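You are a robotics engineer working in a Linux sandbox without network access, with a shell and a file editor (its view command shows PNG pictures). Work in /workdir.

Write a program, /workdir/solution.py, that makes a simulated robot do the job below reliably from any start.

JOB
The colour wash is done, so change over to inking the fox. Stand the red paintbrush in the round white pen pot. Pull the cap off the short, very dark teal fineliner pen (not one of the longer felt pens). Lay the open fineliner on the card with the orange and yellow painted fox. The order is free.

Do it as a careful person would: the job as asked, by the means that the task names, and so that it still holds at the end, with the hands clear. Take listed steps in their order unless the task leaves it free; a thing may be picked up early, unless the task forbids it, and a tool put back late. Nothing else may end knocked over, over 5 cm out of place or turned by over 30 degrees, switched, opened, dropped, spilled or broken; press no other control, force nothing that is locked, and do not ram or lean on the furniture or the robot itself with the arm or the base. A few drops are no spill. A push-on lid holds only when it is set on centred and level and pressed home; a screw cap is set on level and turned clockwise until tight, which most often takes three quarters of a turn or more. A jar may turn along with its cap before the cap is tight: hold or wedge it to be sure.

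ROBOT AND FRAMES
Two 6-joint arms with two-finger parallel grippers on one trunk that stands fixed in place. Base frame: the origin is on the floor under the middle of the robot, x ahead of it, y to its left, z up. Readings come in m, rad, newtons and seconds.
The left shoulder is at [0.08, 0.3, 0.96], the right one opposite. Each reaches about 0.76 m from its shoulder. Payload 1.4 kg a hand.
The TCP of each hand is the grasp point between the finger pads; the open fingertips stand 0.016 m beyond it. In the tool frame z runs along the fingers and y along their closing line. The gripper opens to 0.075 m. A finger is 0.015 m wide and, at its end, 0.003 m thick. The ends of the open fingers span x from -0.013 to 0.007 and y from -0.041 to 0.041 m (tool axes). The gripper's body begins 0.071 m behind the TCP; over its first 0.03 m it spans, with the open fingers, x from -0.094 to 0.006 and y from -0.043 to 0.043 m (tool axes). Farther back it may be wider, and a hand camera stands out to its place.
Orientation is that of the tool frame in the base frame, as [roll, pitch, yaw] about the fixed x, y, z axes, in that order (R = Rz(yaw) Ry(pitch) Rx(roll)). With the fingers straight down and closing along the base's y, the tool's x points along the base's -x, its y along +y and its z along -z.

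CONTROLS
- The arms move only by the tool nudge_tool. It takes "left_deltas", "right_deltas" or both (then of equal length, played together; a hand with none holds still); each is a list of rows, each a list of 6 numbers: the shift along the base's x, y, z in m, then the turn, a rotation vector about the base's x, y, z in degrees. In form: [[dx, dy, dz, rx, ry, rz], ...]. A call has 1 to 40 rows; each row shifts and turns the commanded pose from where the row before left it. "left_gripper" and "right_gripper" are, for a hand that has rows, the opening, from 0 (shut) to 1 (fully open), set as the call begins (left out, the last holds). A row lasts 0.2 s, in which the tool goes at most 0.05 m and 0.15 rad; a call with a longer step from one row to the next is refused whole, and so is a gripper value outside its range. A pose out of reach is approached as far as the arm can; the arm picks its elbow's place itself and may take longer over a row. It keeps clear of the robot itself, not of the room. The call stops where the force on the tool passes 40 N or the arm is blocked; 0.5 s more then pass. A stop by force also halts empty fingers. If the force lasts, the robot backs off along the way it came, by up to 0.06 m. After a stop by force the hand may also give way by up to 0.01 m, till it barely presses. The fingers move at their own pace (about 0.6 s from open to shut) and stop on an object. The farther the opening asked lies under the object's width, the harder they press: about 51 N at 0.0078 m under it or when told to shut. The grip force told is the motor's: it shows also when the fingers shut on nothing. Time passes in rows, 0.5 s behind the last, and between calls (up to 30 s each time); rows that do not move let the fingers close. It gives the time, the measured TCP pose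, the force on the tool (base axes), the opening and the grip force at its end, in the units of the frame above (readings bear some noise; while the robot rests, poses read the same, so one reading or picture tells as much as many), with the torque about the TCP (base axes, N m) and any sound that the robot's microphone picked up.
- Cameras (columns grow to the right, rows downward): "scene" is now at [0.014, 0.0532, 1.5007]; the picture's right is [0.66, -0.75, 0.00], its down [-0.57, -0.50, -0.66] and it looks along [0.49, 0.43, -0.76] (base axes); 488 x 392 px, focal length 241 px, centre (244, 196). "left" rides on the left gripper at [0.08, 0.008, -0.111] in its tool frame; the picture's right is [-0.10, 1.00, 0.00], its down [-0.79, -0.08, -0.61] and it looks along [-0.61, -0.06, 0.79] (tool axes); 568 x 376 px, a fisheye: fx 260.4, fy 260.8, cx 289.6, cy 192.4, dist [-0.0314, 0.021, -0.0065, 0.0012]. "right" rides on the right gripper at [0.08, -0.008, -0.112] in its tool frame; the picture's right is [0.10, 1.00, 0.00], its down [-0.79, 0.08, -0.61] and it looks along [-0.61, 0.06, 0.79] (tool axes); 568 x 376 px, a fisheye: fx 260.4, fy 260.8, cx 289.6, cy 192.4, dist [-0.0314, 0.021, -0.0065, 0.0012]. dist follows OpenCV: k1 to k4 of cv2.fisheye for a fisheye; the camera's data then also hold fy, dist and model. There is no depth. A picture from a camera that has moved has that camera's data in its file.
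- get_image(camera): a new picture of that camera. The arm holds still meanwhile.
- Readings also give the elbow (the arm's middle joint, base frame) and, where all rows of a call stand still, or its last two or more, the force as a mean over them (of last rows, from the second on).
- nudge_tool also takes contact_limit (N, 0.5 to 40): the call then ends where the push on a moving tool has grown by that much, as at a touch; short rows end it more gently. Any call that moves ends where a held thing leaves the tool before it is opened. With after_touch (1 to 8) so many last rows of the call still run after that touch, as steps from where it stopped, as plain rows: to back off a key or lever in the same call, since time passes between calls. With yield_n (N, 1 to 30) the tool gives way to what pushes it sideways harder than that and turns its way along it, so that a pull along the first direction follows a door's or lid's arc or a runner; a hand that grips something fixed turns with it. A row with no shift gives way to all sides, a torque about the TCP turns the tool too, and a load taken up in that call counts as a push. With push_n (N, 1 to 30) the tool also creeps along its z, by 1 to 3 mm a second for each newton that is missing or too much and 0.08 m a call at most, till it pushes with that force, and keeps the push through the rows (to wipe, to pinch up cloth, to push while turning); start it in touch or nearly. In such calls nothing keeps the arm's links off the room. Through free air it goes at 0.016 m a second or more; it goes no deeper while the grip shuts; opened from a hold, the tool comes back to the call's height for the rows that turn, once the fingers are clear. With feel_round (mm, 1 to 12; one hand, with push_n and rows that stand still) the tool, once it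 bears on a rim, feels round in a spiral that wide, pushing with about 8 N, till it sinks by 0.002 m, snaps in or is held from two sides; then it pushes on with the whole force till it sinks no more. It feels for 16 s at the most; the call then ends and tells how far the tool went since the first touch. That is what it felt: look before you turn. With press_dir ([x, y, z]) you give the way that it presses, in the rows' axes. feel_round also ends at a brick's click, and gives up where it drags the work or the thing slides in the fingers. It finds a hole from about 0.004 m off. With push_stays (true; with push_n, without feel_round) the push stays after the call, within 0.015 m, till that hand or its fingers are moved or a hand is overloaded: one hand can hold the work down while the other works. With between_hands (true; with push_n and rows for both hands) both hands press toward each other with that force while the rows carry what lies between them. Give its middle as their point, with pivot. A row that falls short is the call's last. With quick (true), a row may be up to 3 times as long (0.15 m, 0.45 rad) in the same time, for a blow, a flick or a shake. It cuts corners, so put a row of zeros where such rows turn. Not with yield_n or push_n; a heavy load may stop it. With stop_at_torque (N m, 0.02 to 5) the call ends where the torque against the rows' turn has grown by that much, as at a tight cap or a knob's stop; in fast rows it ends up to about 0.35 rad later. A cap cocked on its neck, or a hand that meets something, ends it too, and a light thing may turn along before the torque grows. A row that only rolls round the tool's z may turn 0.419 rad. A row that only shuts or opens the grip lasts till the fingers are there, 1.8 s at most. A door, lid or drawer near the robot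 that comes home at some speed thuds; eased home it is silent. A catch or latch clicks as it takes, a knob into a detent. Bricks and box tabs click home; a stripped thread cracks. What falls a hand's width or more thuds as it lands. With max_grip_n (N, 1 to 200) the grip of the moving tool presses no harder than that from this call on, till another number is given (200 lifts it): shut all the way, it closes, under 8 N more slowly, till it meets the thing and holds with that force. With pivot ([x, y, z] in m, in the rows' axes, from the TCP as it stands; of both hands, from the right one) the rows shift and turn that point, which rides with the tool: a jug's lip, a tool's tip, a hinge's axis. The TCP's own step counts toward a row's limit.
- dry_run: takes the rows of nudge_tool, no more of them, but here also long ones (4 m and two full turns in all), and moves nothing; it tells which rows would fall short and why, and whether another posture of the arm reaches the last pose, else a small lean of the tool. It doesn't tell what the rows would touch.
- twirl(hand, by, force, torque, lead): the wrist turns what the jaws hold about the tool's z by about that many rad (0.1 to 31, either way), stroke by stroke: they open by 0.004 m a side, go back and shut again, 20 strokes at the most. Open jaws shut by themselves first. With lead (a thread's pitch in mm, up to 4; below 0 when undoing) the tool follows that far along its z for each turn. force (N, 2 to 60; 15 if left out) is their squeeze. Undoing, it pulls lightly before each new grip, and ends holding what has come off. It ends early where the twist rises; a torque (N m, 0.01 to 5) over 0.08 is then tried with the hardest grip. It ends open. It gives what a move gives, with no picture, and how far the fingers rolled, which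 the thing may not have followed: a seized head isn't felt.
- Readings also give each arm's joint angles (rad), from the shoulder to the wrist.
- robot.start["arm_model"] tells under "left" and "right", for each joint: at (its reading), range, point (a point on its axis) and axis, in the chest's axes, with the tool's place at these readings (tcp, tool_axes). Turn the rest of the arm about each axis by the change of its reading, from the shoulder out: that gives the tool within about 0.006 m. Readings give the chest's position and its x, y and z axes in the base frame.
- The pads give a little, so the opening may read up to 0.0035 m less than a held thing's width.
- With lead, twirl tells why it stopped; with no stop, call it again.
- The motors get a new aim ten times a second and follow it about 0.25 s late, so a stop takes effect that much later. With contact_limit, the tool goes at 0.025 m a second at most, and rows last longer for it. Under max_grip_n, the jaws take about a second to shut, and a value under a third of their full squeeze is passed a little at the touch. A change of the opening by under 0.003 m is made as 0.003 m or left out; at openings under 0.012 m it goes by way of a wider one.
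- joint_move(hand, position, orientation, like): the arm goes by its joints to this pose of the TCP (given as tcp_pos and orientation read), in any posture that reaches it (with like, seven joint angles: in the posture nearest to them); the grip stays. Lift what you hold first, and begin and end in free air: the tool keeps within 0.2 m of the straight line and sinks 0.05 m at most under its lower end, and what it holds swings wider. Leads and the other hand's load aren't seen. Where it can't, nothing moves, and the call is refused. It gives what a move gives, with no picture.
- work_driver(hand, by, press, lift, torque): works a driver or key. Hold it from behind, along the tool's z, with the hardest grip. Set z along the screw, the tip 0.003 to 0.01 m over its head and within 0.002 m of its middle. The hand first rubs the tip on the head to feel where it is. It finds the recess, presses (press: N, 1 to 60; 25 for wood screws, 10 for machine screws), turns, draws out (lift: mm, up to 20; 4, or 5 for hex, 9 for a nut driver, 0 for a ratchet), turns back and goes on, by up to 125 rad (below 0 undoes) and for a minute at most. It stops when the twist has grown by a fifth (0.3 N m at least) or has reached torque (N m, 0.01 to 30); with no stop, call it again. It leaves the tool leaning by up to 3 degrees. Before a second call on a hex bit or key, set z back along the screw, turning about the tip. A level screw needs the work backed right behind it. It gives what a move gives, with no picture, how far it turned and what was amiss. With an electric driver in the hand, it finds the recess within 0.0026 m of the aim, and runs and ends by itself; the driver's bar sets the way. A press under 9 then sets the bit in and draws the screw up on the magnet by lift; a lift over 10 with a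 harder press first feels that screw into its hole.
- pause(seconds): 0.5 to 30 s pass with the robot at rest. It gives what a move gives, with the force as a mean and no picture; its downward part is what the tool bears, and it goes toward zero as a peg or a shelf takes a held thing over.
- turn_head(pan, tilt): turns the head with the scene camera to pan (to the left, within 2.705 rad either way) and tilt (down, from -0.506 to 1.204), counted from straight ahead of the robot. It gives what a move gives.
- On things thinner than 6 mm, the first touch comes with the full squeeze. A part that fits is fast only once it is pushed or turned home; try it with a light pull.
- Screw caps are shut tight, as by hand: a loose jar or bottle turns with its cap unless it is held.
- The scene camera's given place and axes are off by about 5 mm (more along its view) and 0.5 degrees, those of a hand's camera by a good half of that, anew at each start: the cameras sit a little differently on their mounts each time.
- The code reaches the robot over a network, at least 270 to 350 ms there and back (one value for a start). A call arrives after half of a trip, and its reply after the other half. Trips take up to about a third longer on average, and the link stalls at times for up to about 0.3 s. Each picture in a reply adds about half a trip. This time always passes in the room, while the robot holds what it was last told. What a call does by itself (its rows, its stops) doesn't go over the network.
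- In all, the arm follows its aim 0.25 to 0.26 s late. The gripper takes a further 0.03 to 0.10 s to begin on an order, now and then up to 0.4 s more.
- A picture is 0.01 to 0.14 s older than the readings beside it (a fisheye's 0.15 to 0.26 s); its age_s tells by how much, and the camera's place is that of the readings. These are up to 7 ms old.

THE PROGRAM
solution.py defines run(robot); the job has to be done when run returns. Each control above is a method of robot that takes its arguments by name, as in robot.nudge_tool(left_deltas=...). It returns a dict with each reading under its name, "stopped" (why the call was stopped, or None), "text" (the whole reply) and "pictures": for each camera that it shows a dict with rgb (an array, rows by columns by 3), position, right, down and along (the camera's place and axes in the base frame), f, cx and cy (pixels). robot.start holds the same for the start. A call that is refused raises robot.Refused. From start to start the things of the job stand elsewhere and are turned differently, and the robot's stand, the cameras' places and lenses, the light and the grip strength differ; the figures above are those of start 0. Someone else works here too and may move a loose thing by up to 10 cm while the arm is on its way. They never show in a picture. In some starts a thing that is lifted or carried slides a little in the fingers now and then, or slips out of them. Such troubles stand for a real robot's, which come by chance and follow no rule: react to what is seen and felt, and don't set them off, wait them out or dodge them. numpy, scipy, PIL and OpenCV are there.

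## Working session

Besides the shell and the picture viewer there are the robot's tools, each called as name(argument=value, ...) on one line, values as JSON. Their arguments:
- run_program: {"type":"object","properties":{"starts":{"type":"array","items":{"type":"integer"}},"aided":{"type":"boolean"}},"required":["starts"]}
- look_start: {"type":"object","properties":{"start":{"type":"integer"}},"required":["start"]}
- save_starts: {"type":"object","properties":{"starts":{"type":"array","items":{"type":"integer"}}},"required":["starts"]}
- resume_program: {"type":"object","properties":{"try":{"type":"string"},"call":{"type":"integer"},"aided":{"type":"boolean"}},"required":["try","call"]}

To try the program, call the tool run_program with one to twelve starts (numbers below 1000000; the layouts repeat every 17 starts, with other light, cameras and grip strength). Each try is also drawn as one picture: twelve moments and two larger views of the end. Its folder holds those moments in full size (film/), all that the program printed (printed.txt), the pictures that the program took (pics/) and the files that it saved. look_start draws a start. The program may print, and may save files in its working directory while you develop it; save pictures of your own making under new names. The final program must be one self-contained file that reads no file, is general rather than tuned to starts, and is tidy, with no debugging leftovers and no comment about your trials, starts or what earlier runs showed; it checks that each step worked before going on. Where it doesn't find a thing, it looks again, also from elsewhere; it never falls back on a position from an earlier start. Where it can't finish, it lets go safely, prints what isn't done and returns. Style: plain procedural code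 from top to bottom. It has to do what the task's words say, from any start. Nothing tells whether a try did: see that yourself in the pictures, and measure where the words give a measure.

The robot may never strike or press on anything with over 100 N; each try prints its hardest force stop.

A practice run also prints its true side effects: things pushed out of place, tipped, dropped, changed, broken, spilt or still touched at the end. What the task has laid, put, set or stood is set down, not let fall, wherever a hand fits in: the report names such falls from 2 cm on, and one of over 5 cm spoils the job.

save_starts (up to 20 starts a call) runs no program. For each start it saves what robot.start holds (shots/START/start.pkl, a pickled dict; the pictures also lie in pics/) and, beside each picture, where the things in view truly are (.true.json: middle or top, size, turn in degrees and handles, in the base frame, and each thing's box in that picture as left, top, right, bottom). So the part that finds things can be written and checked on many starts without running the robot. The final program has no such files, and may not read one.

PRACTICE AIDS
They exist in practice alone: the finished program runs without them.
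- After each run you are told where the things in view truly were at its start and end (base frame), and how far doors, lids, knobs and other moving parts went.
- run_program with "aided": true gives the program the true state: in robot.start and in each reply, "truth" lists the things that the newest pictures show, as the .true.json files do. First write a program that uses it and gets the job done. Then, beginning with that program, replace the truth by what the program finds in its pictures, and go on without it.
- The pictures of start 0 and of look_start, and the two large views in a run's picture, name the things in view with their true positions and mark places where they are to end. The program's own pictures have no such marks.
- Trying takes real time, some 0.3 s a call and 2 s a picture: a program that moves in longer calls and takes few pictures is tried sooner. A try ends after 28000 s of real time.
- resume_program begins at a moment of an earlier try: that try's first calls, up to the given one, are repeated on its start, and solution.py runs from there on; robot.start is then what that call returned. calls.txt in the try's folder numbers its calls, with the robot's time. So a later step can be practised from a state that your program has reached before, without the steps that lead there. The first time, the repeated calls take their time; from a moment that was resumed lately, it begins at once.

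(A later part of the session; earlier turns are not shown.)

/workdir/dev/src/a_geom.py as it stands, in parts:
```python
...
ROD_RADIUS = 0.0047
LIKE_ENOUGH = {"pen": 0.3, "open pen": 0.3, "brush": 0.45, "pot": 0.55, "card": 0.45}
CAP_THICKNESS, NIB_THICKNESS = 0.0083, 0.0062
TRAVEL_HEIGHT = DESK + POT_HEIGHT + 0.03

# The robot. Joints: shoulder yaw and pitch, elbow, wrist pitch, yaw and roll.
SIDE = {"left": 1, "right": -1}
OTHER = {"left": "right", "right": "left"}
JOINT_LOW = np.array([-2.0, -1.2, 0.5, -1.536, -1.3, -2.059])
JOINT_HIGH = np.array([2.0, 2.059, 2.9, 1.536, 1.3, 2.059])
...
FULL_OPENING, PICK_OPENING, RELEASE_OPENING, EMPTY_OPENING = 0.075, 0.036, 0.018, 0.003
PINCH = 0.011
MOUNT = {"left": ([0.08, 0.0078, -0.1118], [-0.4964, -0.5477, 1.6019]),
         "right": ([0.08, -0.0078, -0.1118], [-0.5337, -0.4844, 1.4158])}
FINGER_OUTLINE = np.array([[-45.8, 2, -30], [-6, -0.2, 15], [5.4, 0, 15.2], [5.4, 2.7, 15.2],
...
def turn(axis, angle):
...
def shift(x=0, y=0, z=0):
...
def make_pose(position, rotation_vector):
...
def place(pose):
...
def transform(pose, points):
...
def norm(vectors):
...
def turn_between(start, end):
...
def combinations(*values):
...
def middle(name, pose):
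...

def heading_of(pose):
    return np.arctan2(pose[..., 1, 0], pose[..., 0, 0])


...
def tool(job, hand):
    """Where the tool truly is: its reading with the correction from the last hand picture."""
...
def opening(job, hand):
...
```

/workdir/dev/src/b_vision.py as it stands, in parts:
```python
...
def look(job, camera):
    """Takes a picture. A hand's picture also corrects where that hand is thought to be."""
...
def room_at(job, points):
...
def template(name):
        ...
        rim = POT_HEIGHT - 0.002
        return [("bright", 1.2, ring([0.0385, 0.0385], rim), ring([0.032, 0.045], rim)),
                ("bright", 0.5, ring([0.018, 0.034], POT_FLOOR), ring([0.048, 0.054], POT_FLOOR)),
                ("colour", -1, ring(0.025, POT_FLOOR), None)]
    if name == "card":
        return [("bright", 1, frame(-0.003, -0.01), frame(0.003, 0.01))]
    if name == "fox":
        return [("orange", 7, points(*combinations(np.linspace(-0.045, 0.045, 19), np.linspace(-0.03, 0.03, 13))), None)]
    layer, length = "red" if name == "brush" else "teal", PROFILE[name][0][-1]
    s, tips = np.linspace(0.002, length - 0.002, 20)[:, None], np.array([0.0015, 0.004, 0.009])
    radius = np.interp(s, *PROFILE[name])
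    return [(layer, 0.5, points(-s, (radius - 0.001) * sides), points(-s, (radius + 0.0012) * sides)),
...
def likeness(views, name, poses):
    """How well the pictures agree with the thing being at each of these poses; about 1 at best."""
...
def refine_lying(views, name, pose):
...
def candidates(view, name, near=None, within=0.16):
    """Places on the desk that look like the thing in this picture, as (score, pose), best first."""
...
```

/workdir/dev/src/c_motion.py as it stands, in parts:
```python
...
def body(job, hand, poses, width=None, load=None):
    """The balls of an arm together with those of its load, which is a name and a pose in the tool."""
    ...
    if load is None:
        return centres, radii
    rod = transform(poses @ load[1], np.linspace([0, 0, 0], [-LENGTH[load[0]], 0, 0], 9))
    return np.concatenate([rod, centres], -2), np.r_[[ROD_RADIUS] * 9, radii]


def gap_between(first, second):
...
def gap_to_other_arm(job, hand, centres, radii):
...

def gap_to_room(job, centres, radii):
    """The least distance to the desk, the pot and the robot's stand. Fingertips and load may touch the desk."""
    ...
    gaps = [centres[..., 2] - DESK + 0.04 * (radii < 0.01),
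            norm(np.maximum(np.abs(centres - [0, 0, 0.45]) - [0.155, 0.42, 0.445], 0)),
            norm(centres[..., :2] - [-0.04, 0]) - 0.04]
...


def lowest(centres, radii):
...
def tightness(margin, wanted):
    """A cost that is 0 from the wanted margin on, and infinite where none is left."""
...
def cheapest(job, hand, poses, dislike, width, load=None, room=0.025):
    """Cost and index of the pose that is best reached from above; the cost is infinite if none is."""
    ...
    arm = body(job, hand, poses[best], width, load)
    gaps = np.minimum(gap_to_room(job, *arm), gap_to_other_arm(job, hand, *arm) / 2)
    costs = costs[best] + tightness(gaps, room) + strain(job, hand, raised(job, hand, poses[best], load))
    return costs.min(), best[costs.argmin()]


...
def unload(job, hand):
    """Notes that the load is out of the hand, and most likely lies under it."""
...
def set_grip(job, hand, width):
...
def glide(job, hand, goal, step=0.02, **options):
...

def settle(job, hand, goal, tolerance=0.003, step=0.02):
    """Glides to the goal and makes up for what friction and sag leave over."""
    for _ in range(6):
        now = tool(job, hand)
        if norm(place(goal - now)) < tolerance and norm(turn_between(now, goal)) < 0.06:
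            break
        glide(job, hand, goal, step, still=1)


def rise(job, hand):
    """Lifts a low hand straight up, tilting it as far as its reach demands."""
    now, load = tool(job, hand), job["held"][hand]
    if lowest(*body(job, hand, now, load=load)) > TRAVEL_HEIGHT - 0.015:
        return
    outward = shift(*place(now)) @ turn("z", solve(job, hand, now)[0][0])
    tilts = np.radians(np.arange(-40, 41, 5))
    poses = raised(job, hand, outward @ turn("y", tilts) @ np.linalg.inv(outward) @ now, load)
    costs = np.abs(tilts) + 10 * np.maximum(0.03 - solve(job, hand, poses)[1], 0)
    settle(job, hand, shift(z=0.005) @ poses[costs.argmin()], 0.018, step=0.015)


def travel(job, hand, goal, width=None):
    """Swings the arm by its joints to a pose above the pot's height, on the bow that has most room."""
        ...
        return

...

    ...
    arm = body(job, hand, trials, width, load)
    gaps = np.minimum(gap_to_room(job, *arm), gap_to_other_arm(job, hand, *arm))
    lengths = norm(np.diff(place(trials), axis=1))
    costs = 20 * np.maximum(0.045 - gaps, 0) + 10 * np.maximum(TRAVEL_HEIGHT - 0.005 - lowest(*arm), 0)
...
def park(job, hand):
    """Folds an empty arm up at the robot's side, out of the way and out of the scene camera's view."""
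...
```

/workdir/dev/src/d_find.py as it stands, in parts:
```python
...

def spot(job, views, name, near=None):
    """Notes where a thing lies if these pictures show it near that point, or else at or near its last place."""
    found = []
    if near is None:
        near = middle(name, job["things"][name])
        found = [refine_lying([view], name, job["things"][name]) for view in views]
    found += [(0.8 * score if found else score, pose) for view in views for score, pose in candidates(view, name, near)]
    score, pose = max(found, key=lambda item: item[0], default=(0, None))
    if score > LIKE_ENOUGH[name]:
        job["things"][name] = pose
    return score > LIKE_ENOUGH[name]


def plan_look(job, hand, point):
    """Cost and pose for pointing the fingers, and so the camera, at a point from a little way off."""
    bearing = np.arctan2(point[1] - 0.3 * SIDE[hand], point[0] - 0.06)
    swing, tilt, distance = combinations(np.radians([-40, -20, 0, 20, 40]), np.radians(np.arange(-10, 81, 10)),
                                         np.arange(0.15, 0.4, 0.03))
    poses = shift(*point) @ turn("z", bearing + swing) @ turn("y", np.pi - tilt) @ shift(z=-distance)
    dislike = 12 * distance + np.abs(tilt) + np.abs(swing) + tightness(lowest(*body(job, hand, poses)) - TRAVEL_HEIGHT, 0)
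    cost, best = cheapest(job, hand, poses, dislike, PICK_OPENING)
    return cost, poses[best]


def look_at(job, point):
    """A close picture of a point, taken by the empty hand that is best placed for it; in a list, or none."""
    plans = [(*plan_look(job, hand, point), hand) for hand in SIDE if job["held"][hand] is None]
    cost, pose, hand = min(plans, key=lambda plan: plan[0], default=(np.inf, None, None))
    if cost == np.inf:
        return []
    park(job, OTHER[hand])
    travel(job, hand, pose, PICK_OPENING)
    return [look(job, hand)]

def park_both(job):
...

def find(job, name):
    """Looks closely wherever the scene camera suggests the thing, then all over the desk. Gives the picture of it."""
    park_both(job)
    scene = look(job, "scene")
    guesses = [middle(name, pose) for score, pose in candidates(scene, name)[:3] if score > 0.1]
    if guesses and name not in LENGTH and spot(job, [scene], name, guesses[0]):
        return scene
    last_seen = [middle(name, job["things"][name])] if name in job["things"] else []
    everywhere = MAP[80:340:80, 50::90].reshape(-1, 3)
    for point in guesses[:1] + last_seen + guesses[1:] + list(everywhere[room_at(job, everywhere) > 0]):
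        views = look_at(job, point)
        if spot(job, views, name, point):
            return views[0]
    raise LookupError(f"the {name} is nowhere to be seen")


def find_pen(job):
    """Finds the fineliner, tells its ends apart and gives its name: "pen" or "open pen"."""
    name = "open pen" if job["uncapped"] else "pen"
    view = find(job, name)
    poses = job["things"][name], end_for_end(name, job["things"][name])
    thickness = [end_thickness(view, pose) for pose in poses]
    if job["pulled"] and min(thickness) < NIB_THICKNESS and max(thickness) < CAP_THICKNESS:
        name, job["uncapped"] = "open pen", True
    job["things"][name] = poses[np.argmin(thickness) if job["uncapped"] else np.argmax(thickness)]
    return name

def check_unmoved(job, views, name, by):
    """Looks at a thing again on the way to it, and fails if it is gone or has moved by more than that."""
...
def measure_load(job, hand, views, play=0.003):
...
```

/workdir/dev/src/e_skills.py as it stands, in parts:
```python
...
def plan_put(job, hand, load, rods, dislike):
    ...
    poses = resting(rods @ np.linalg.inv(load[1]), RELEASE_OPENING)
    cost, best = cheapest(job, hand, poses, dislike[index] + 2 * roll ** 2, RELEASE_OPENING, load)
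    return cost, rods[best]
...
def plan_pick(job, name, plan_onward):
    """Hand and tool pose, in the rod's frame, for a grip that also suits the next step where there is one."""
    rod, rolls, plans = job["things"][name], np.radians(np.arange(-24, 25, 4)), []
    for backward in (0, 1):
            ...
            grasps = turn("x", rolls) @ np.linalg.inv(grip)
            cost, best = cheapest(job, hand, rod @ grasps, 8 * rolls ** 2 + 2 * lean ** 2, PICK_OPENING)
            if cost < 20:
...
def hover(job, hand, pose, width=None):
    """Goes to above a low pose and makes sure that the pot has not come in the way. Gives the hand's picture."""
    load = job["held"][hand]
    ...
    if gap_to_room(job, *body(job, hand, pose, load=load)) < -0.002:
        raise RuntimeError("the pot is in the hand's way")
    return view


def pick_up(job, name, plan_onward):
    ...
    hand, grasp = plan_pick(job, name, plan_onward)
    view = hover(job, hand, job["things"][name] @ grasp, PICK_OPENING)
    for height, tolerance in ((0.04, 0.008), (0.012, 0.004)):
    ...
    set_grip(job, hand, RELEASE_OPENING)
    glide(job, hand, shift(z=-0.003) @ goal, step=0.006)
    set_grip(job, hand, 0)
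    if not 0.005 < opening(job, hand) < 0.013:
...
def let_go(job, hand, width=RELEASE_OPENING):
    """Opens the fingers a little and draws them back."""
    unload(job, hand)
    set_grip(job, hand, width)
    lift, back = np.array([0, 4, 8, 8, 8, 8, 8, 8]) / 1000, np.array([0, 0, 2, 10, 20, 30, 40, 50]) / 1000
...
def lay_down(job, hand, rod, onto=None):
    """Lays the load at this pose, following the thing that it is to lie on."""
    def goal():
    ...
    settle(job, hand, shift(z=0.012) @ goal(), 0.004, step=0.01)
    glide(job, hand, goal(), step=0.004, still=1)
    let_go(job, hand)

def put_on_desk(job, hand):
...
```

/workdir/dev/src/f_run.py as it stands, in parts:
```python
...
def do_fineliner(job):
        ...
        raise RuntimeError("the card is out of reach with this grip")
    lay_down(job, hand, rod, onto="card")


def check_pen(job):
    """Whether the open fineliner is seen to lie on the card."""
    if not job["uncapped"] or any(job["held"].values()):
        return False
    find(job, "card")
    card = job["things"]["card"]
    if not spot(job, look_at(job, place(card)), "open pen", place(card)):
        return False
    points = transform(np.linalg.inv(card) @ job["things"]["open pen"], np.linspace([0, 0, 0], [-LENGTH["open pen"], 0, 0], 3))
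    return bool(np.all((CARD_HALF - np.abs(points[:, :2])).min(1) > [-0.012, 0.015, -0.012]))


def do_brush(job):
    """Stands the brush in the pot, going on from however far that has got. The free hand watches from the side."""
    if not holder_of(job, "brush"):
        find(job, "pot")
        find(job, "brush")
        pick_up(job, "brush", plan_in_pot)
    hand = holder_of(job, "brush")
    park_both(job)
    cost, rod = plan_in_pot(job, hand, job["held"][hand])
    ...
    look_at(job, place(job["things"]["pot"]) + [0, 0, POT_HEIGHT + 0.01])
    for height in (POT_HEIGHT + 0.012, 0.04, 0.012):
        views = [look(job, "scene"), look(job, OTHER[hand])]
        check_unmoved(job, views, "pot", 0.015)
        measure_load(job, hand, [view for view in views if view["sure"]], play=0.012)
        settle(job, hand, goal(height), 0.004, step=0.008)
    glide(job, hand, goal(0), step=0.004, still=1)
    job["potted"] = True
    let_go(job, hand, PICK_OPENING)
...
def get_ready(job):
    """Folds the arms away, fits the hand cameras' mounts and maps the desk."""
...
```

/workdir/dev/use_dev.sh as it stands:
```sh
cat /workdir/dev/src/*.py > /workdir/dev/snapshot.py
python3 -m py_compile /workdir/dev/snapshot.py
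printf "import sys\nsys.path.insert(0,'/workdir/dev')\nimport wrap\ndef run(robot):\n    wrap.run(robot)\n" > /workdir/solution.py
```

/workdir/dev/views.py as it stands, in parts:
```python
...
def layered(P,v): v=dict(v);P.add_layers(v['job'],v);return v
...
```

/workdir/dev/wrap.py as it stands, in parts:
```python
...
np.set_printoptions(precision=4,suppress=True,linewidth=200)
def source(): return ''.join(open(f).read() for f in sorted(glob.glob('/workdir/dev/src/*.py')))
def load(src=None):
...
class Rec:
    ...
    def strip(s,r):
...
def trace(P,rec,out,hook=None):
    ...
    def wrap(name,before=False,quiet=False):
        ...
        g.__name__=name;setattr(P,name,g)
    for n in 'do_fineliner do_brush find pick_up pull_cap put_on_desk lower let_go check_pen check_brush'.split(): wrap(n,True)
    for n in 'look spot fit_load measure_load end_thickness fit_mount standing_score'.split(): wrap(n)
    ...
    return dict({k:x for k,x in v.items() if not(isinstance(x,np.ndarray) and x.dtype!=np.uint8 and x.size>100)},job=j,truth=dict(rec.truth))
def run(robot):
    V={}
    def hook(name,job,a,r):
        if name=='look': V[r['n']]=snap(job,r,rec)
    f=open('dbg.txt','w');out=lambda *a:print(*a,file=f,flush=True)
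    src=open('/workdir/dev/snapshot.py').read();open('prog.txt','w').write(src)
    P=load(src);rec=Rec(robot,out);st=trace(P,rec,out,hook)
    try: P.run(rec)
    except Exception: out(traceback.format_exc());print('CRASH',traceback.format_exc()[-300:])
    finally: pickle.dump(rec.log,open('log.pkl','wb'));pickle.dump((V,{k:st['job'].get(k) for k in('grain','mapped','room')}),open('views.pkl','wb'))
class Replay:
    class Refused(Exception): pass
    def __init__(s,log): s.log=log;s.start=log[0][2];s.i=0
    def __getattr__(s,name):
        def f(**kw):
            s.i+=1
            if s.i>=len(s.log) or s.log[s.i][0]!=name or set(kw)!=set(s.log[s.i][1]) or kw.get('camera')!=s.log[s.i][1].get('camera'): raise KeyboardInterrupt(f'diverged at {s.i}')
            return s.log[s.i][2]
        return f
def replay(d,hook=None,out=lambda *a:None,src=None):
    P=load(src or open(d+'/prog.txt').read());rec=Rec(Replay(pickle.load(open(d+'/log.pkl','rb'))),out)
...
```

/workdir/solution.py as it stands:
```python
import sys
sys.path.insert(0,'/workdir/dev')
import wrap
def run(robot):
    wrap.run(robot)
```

View /workdir/tmp/a.png

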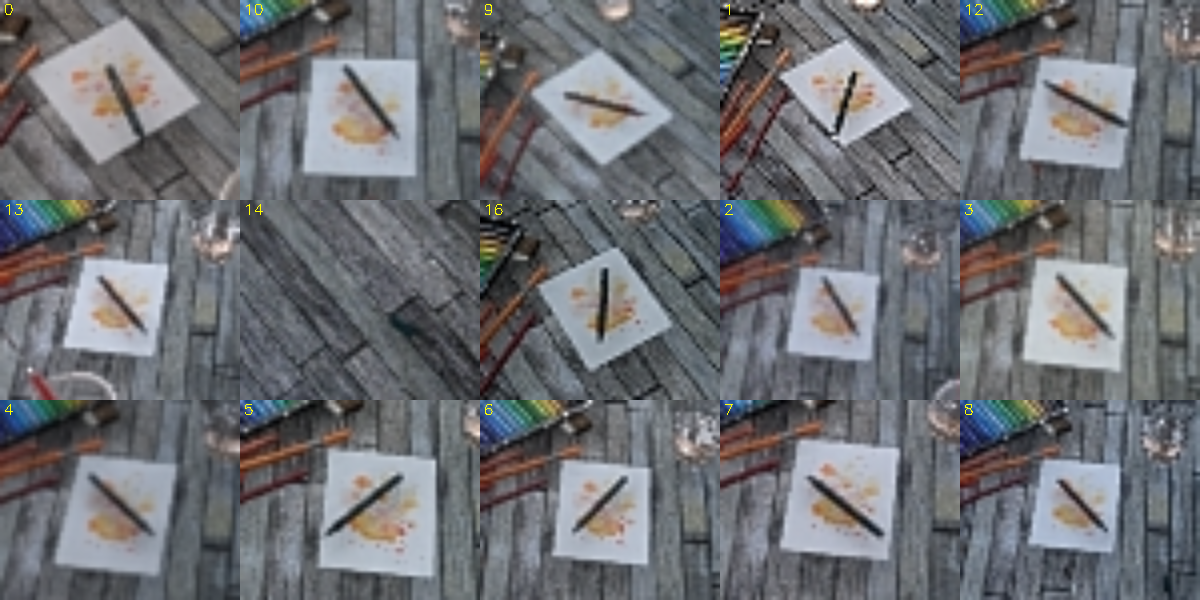

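```bash
cd /workdir/dev && cat > ed.py <<'E'
def ed(f,*pairs):
    f='/workdir/dev/src/'+f+'.py';s=open(f).read()
    for a,b in zip(pairs[::2],pairs[1::2]):
        assert s.count(a)==1,(s.count(a),a)
        s=s.replace(a,b)
    open(f,'w').write(s)
def fn(f,name,new):
    import re
    f='/workdir/dev/src/'+f+'.py';s=open(f).read()
    m=re.search(r'^def '+name+r'\(.*?(?=\n\n\n|\n?\Z)',s,re.S|re.M);assert m,name
    open(f,'w').write(s[:m.start()]+new.strip('\n')+s[m.end():])
E
python3 - <<'E'
from ed import *
ed('a_geom','''LIKE_ENOUGH = {"pen": 0.3, "open pen": 0.3, "brush": 0.45, "pot": 0.55, "card": 0.45}
''','',
'''TRAVEL_HEIGHT = DESK + POT_HEIGHT + 0.03
''','''TRAVEL_HEIGHT = DESK + POT_HEIGHT + 0.03

# The likeness from which a thing counts as seen: at a new place, and at the place where it was.
SEEN = {"pen": 0.5, "open pen": 0.5, "brush": 0.55, "pot": 0.6, "card": 0.6}
SEEN_AGAIN = {"pen": 0.15, "open pen": 0.15, "brush": 0.4, "pot": 0.5, "card": 0.5}
''',
'''PINCH = 0.011
''','''PINCH = 0.011
TOUCH_FORCE = 6
''')
ed('b_vision','''    layer, length = "red"''','''    if name == "dark line":
        s = np.linspace(0.02, 0.1, 15)[:, None]
        return [("bright", 1, points(-s, 0.01 * sides), points(-s, 0 * sides))]
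    layer, length = "red"''')
ed('c_motion','[0.155, 0.42, 0.445]','[0.165, 0.42, 0.445]',
'''def gap_to_room(''','''def gap_to_own_arm(centres, radii):
    """The least distance of hand and load from their own upper arm."""
    return gap_between((centres[..., :-13, :], radii[:-13]), (centres[..., -5:, :], radii[-5:]))


def gap_to_room(''',
'''    gaps = np.minimum(gap_to_room(job, *arm), gap_to_other_arm(job, hand, *arm) / 2)
''','''    gaps = np.min([gap_to_room(job, *arm), gap_to_own_arm(*arm), gap_to_other_arm(job, hand, *arm) / 2], 0)
''',
'''    gaps = np.minimum(gap_to_room(job, *arm), gap_to_other_arm(job, hand, *arm))
''','''    gaps = np.min([gap_to_room(job, *arm), gap_to_own_arm(*arm) + 0.025, gap_to_other_arm(job, hand, *arm)], 0)
''')
fn('c_motion','settle','''
def settle(job, hand, goal, tolerance=0.003, step=0.02):
    """Glides to the goal and makes up for what friction and sag leave over, but does not force its way."""
    allowance = norm(place(goal - tool(job, hand))) + 0.035
    for _ in range(6):
        now = tool(job, hand)
        miss = norm(place(goal - now))
        if allowance < 0 or (miss < tolerance and norm(turn_between(now, goal)) < 0.06):
            break
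        allowance -= miss
        glide(job, hand, goal, step, still=1)


def touch_down(job, hand, goal):
    """Glides down to the goal, and on for as long as friction keeps the tool above it and nothing bears it."""
    glide(job, hand, goal, step=0.004, still=1)
    for _ in range(3):
        above = place(tool(job, hand) - goal)[2]
        if above < 0.001 or job["reading"][hand + "_contact_force"][2] > TOUCH_FORCE:
            break
        glide(job, hand, shift(z=-min(above + 0.001, 0.005)) @ tool(job, hand), step=0.004, still=1)
''')
fn('d_find','spot','''
def spot(job, views, name, near=None):
    """Notes where a thing lies if these pictures show it near that point, or else at or near its last place."""
    found = []
    if near is None:
        near = middle(name, job["things"][name])
        stayed = [refine_lying([view], name, job["things"][name]) for view in views]
        found = [(1.25 * score, pose) for score, pose in stayed if score > SEEN_AGAIN[name]]
    found += [(score, pose) for view in views for score, pose in candidates(view, name, near) if score > SEEN[name]]
    if found:
        job["things"][name] = max(found, key=lambda item: item[0])[1]
    return bool(found)
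''')
fn('d_find','plan_look','''
def plan_look(job, hand, point):
    """Cost and pose for pointing the fingers, and so the camera, at a point from a little way off.

    The hand stays high and in front of the robot, away from what stands round the desk's edge,
    and leaves the other arm room to come down.
    """
    shoulder = [0.06, 0.3 * SIDE[hand], 0]
    bearing = np.arctan2(point[1] - shoulder[1], point[0] - shoulder[0])
    swing, tilt, distance = combinations(np.radians([-40, -20, 0, 20, 40]), np.radians(np.arange(-10, 81, 10)),
                                         np.arange(0.15, 0.4, 0.03))
    poses = shift(*point) @ turn("z", bearing + swing) @ turn("y", np.pi - tilt) @ shift(z=-distance)
    centres, radii = body(job, hand, poses)
    ahead, aside, _ = ((place(np.array([poses, poses @ shift(*WRIST)])) - shoulder) * [1, SIDE[hand], 1]).T
    allowed = ((aside < 0.42 * ahead) & (np.hypot(ahead, aside) < 0.55)).all(1) & (lowest(centres, radii) > TRAVEL_HEIGHT)
    headroom = np.min([gap_to_other_arm(job, hand, centres + [0, 0, up], radii) for up in (0.07, 0.14)], 0)
    dislike = 12 * distance + np.abs(tilt) + np.abs(swing) + 3 * tightness(headroom, 0.08)
    cost, best = cheapest(job, hand, poses, np.where(allowed, dislike, np.inf), PICK_OPENING)
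    return cost, poses[best]
''')
fn('d_find','find','''
def find(job, name):
    """Looks closely where the scene camera suggests the thing or it last was, then all over the desk.

    Gives the picture that shows it.
    """
    park_both(job)
    scene = look(job, "scene")
    guesses = [(score, middle(name, pose)) for score, pose in candidates(scene, name)[:3] if score > 0.1]
    if guesses and name not in LENGTH and spot(job, [scene], name, guesses[0][1]):
        return scene
    if name in job["things"]:
        guesses.append((0.3, middle(name, job["things"][name])))
    likely = [point for _, point in sorted(guesses, key=lambda guess: -guess[0])]
    everywhere = MAP[80:340:80, 50::90].reshape(-1, 3)
    everywhere = sorted(everywhere[room_at(job, everywhere) > 0], key=lambda point: abs(point[1] - 0.1))
    for point in likely + everywhere:
        views = look_at(job, point)
        for score, pose in candidates(views[0], name, point)[:1] if views else []:
            if score > SEEN[name] / 2 and norm(middle(name, pose) - point) > 0.05:
                point = middle(name, pose)
                views = look_at(job, point)
        if spot(job, views, name, point):
            return views[0]
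    raise LookupError(f"the {name} is nowhere to be seen")
''')
ed('e_skills','dislike[index] + 2 * roll ** 2','dislike[index] + 6 * roll ** 2',
'np.arange(-24, 25, 4)','np.arange(-16, 17, 4)','8 * rolls ** 2','25 * rolls ** 2',
'''has not come in the way. Gives the hand's picture."""''','''has not come in the way."""''',
'''hand's way")
    return view
''','''hand's way")
''',
'    view = hover(','    hover(',
'''    glide(job, hand, shift(z=-0.003) @ goal, step=0.006)
''','''    touch_down(job, hand, shift(z=-0.003) @ goal)
''',
'''    """Opens the fingers a little and draws them back."""
    unload(job, hand)
''','''    """Opens the fingers, at first only so far that the load can settle between them, and draws them back."""
    unload(job, hand)
    set_grip(job, hand, max(opening(job, hand) + 0.004, 0.0125))
''',
'''    glide(job, hand, goal(), step=0.004, still=1)
''','''    touch_down(job, hand, shift(z=-0.001) @ goal())
''')
fn('f_run','check_pen','''
def check_pen(job):
    """Whether a close look shows the open fineliner lying on the card."""
    if not job["uncapped"] or any(job["held"].values()):
        return False
    find(job, "card")
    views = look_at(job, place(job["things"]["card"]))
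    spot(job, views, "card")
    card = job["things"]["card"]
    if not spot(job, views, "open pen", None if job["laid"] else place(card)):
        return False
    points = transform(np.linalg.inv(card) @ job["things"]["open pen"], along_rod("open pen", 3))
    return bool(np.all((CARD_HALF - np.abs(points[:, :2])).min(1) > [-0.012, 0.015, -0.012]))


def pen_has_stayed(job):
    """Whether the scene camera still shows the fineliner, dark against the card, where it was laid."""
    poses = job["things"]["open pen"] @ shift(y=np.linspace(-0.01, 0.01, 11))
    return likeness([look(job, "scene")], "dark line", poses).max() > 0.25
''')
ed('f_run','''    lay_down(job, hand, rod, onto="card")
''','''    lay_down(job, hand, rod, onto="card")
    job["laid"] = True
''',
'''    for height in (POT_HEIGHT + 0.012, 0.04, 0.012):
        views = [look(job, "scene"), look(job, OTHER[hand])]
        check_unmoved(job, views, "pot", 0.015)
        measure_load(job, hand, [view for view in views if view["sure"]], play=0.012)
        settle(job, hand, goal(height), 0.004, step=0.008)
    glide(job, hand, goal(0), step=0.004, still=1)
''','''    for height in (POT_HEIGHT + 0.012, 0.04):
        views = [look(job, "scene"), look(job, OTHER[hand])]
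        check_unmoved(job, views, "pot", 0.015)
        measure_load(job, hand, [view for view in views if view["sure"]], play=0.012)
        settle(job, hand, goal(height), 0.004, step=0.008)
    check_unmoved(job, [look(job, "scene"), look(job, OTHER[hand])], "pot", 0.015)
    park(job, OTHER[hand])
    touch_down(job, hand, goal(0))
''')
fn('f_run','achieve','''
def achieve(job, work, is_done, tries=8):
    """Works at one part of the job until it is seen to be done or the tries are used up."""
    for tries_left in range(tries, -1, -1):
        try:
            if is_done(job):
                return True
            if tries_left:
                work(job)
        except (RuntimeError, job["robot"].Refused) as trouble:
            print(f"A step has failed: {trouble}.")
        except LookupError as trouble:
            print(f"Giving up this part: {trouble}.")
            break
    return False


def clear_hands(job):
    """Sets down whatever is still held and folds the arms away."""
    for hand in list(SIDE) * 2:
        try:
            if job["held"][hand]:
                put_on_desk(job, hand)
            park(job, hand)
        except (RuntimeError, job["robot"].Refused) as trouble:
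            print(f"The {hand} hand is not clear yet: {trouble}.")
''')
fn('f_run','run','''
def run(robot):
    job = {"robot": robot, "reading": robot.start, "things": {}, "held": dict.fromkeys(SIDE),
           "handled": set(), "pulled": False, "uncapped": False, "laid": False, "potted": False,
           "offset": dict.fromkeys(SIDE, shift(z=-0.015)), "twist": dict.fromkeys(SIDE, np.eye(4)),
           "mount": {hand: make_pose(*MOUNT[hand]) for hand in SIDE}}
    get_ready(job)
    pen_done = achieve(job, do_fineliner, check_pen)
    clear_hands(job)
    brush_done = achieve(job, do_brush, check_brush)
    clear_hands(job)
    if not (pen_done and pen_has_stayed(job)):
        pen_done = achieve(job, do_fineliner, check_pen, tries=4)
        clear_hands(job)
    parts = {"pulling the cap off the fineliner": job["uncapped"],
             "laying the open fineliner on the fox card": pen_done,
             "standing the paintbrush in the pen pot": brush_done}
    for part, done in parts.items():
        print(f"{'Done' if done else 'Not done'}: {part}.")
''')
ed('a_geom','''def heading_of(''','''def along_rod(name, count):
    return np.linspace([0, 0, 0], [-LENGTH[name], 0, 0], count)


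def heading_of(''')
ed('c_motion','np.linspace([0, 0, 0], [-LENGTH[load[0]], 0, 0], 9)','along_rod(load[0], 9)')
E
python3 - <<'E'
from views import *
import time
P=wrap.load()
for d in sorted(glob.glob('/workdir/runs/00[89]_*')):
    V=views(d);S=[v for v in V.values() if v['camera']=='scene'];v=layered(P,S[-1]);v0=layered(P,S[0]);p=v['job']['things'].get('open pen')
    poses=p@P.shift(y=np.linspace(-0.01,0.01,11));job=v0['job'];job['things']['pot']=v['job']['things']['pot']
    t=time.time();o=''
    for pt in (P.place(v['job']['things']['card']),P.middle('pen',v['job']['things']['pen']),P.middle('brush',job['things']['brush'])):
        c,q,h=min([(*P.plan_look(job,h,pt),h) for h in P.SIDE],key=lambda a:a[0]);o+=f"| {h[0]} {c:.1f} d{P.norm(P.place(q)-pt):.2f} tilt {np.degrees(np.arccos(-q[2,2])):.0f} "
    print(d[14:],f"{P.likeness([v],'dark line',poses).max():.2f} empty {P.likeness([v0],'dark line',poses).max():.2f}",o,f'{time.time()-t:.1f}s')
print(P.gap_to_own_arm(*P.body(job,'left',P.tool(job,'left'))))
E
```

```text
Traceback (most recent call last):
  File "<stdin>", line 8, in <module>
KeyError: 'brush'
```

```bash
cd /workdir/dev && python3 - <<'E'
from views import *
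import time
P=wrap.load()
for d in sorted(glob.glob('/workdir/runs/009_*')):
    V=views(d);S=[v for v in V.values() if v['camera']=='scene'];v=layered(P,S[-1]);v0=layered(P,S[1]);p=v['job']['things'].get('open pen')
    poses=p@P.shift(y=np.linspace(-0.01,0.01,11));job=v0['job'];job['things']['pot']=v['job']['things']['pot']
    t=time.time();o=''
    for pt in (P.place(v['job']['things']['card']),P.middle('pen',v['job']['things']['pen']),P.middle('brush',job['things']['brush'])):
        c,q,h=min([(*P.plan_look(job,h,pt),h) for h in P.SIDE],key=lambda a:a[0]);o+=f"| {h[0]} {c:.1f} d{P.norm(P.place(q)-pt):.2f} tilt {np.degrees(np.arccos(-q[2,2])):.0f} "
    print(d[14:],f"{P.likeness([v],'dark line',poses).max():.2f} empty {P.likeness([v0],'dark line',poses).max():.2f}",o,f'{time.time()-t:.1f}s')
print(P.gap_to_own_arm(*P.body(job,'left',P.tool(job,'left'))))
E
```

```text
009_start1 1.27 empty 0.03 | l 2.7 d0.18 tilt 30 | l 2.0 d0.15 tilt 10 | r 2.0 d0.15 tilt 10  0.6s
009_start12 1.22 empty 0.03 | l 3.8 d0.24 tilt 50 | l 2.0 d0.15 tilt 10 | r 1.8 d0.15 tilt 0  0.7s
009_start13 1.22 empty 0.01 | l 3.6 d0.24 tilt 40 | l 2.0 d0.15 tilt 10 | r 2.0 d0.15 tilt 10  0.7s
009_start14 0.12 empty 0.10 | l 2.5 d0.18 tilt 20 | l 1.8 d0.15 tilt 0 | r 2.0 d0.15 tilt 10  0.7s
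009_start16 1.27 empty 0.04 | l 2.0 d0.15 tilt 10 | l 1.8 d0.15 tilt 0 | l 2.0 d0.15 tilt 10  0.7s
009_start2 1.02 empty 0.02 | l 3.6 d0.24 tilt 40 | l 2.0 d0.15 tilt 10 | r 1.8 d0.15 tilt 0  0.7s
009_start3 1.18 empty 0.02 | r 3.0 d0.21 tilt 30 | l 2.0 d0.15 tilt 10 | r 1.8 d0.15 tilt 0  0.7s
009_start4 1.17 empty 0.03 | l 2.7 d0.18 tilt 30 | l 1.8 d0.15 tilt 0 | r 1.8 d0.15 tilt 0  0.7s
009_start5 1.27 empty 0.02 | r 3.2 d0.21 tilt 40 | l 2.0 d0.15 tilt 10 | r 1.8 d0.15 tilt 0  0.7s
009_start6 1.28 empty 0.03 | r 3.2 d0.21 tilt 40 | l 2.0 d0.15 tilt 10 | r 1.8 d0.15 tilt 0  0.7s
009_start7 1.25 empty 0.03 | l 3.2 d0.21 tilt 40 | l 2.0 d0.15 tilt 10 | r 1.8 d0.15 tilt 0  0.7s
009_start8 1.25 empty 0.03 | l 3.2 d0.21 tilt 40 | l 2.0 d0.15 tilt 10 | r 1.8 d0.15 tilt 0  0.7s
0.05300754394484478
```

```bash
cd /workdir/dev && python3 - <<'E'
from ed import *
ed('f_run',', None if job["laid"] else place(card))',')','''    job["laid"] = True
''','',' "laid": False,','','"dark line", poses).max() > 0.25','"dark line", poses).max() > 0.5')
E
sh use_dev.sh
```

```text
(no output)
```

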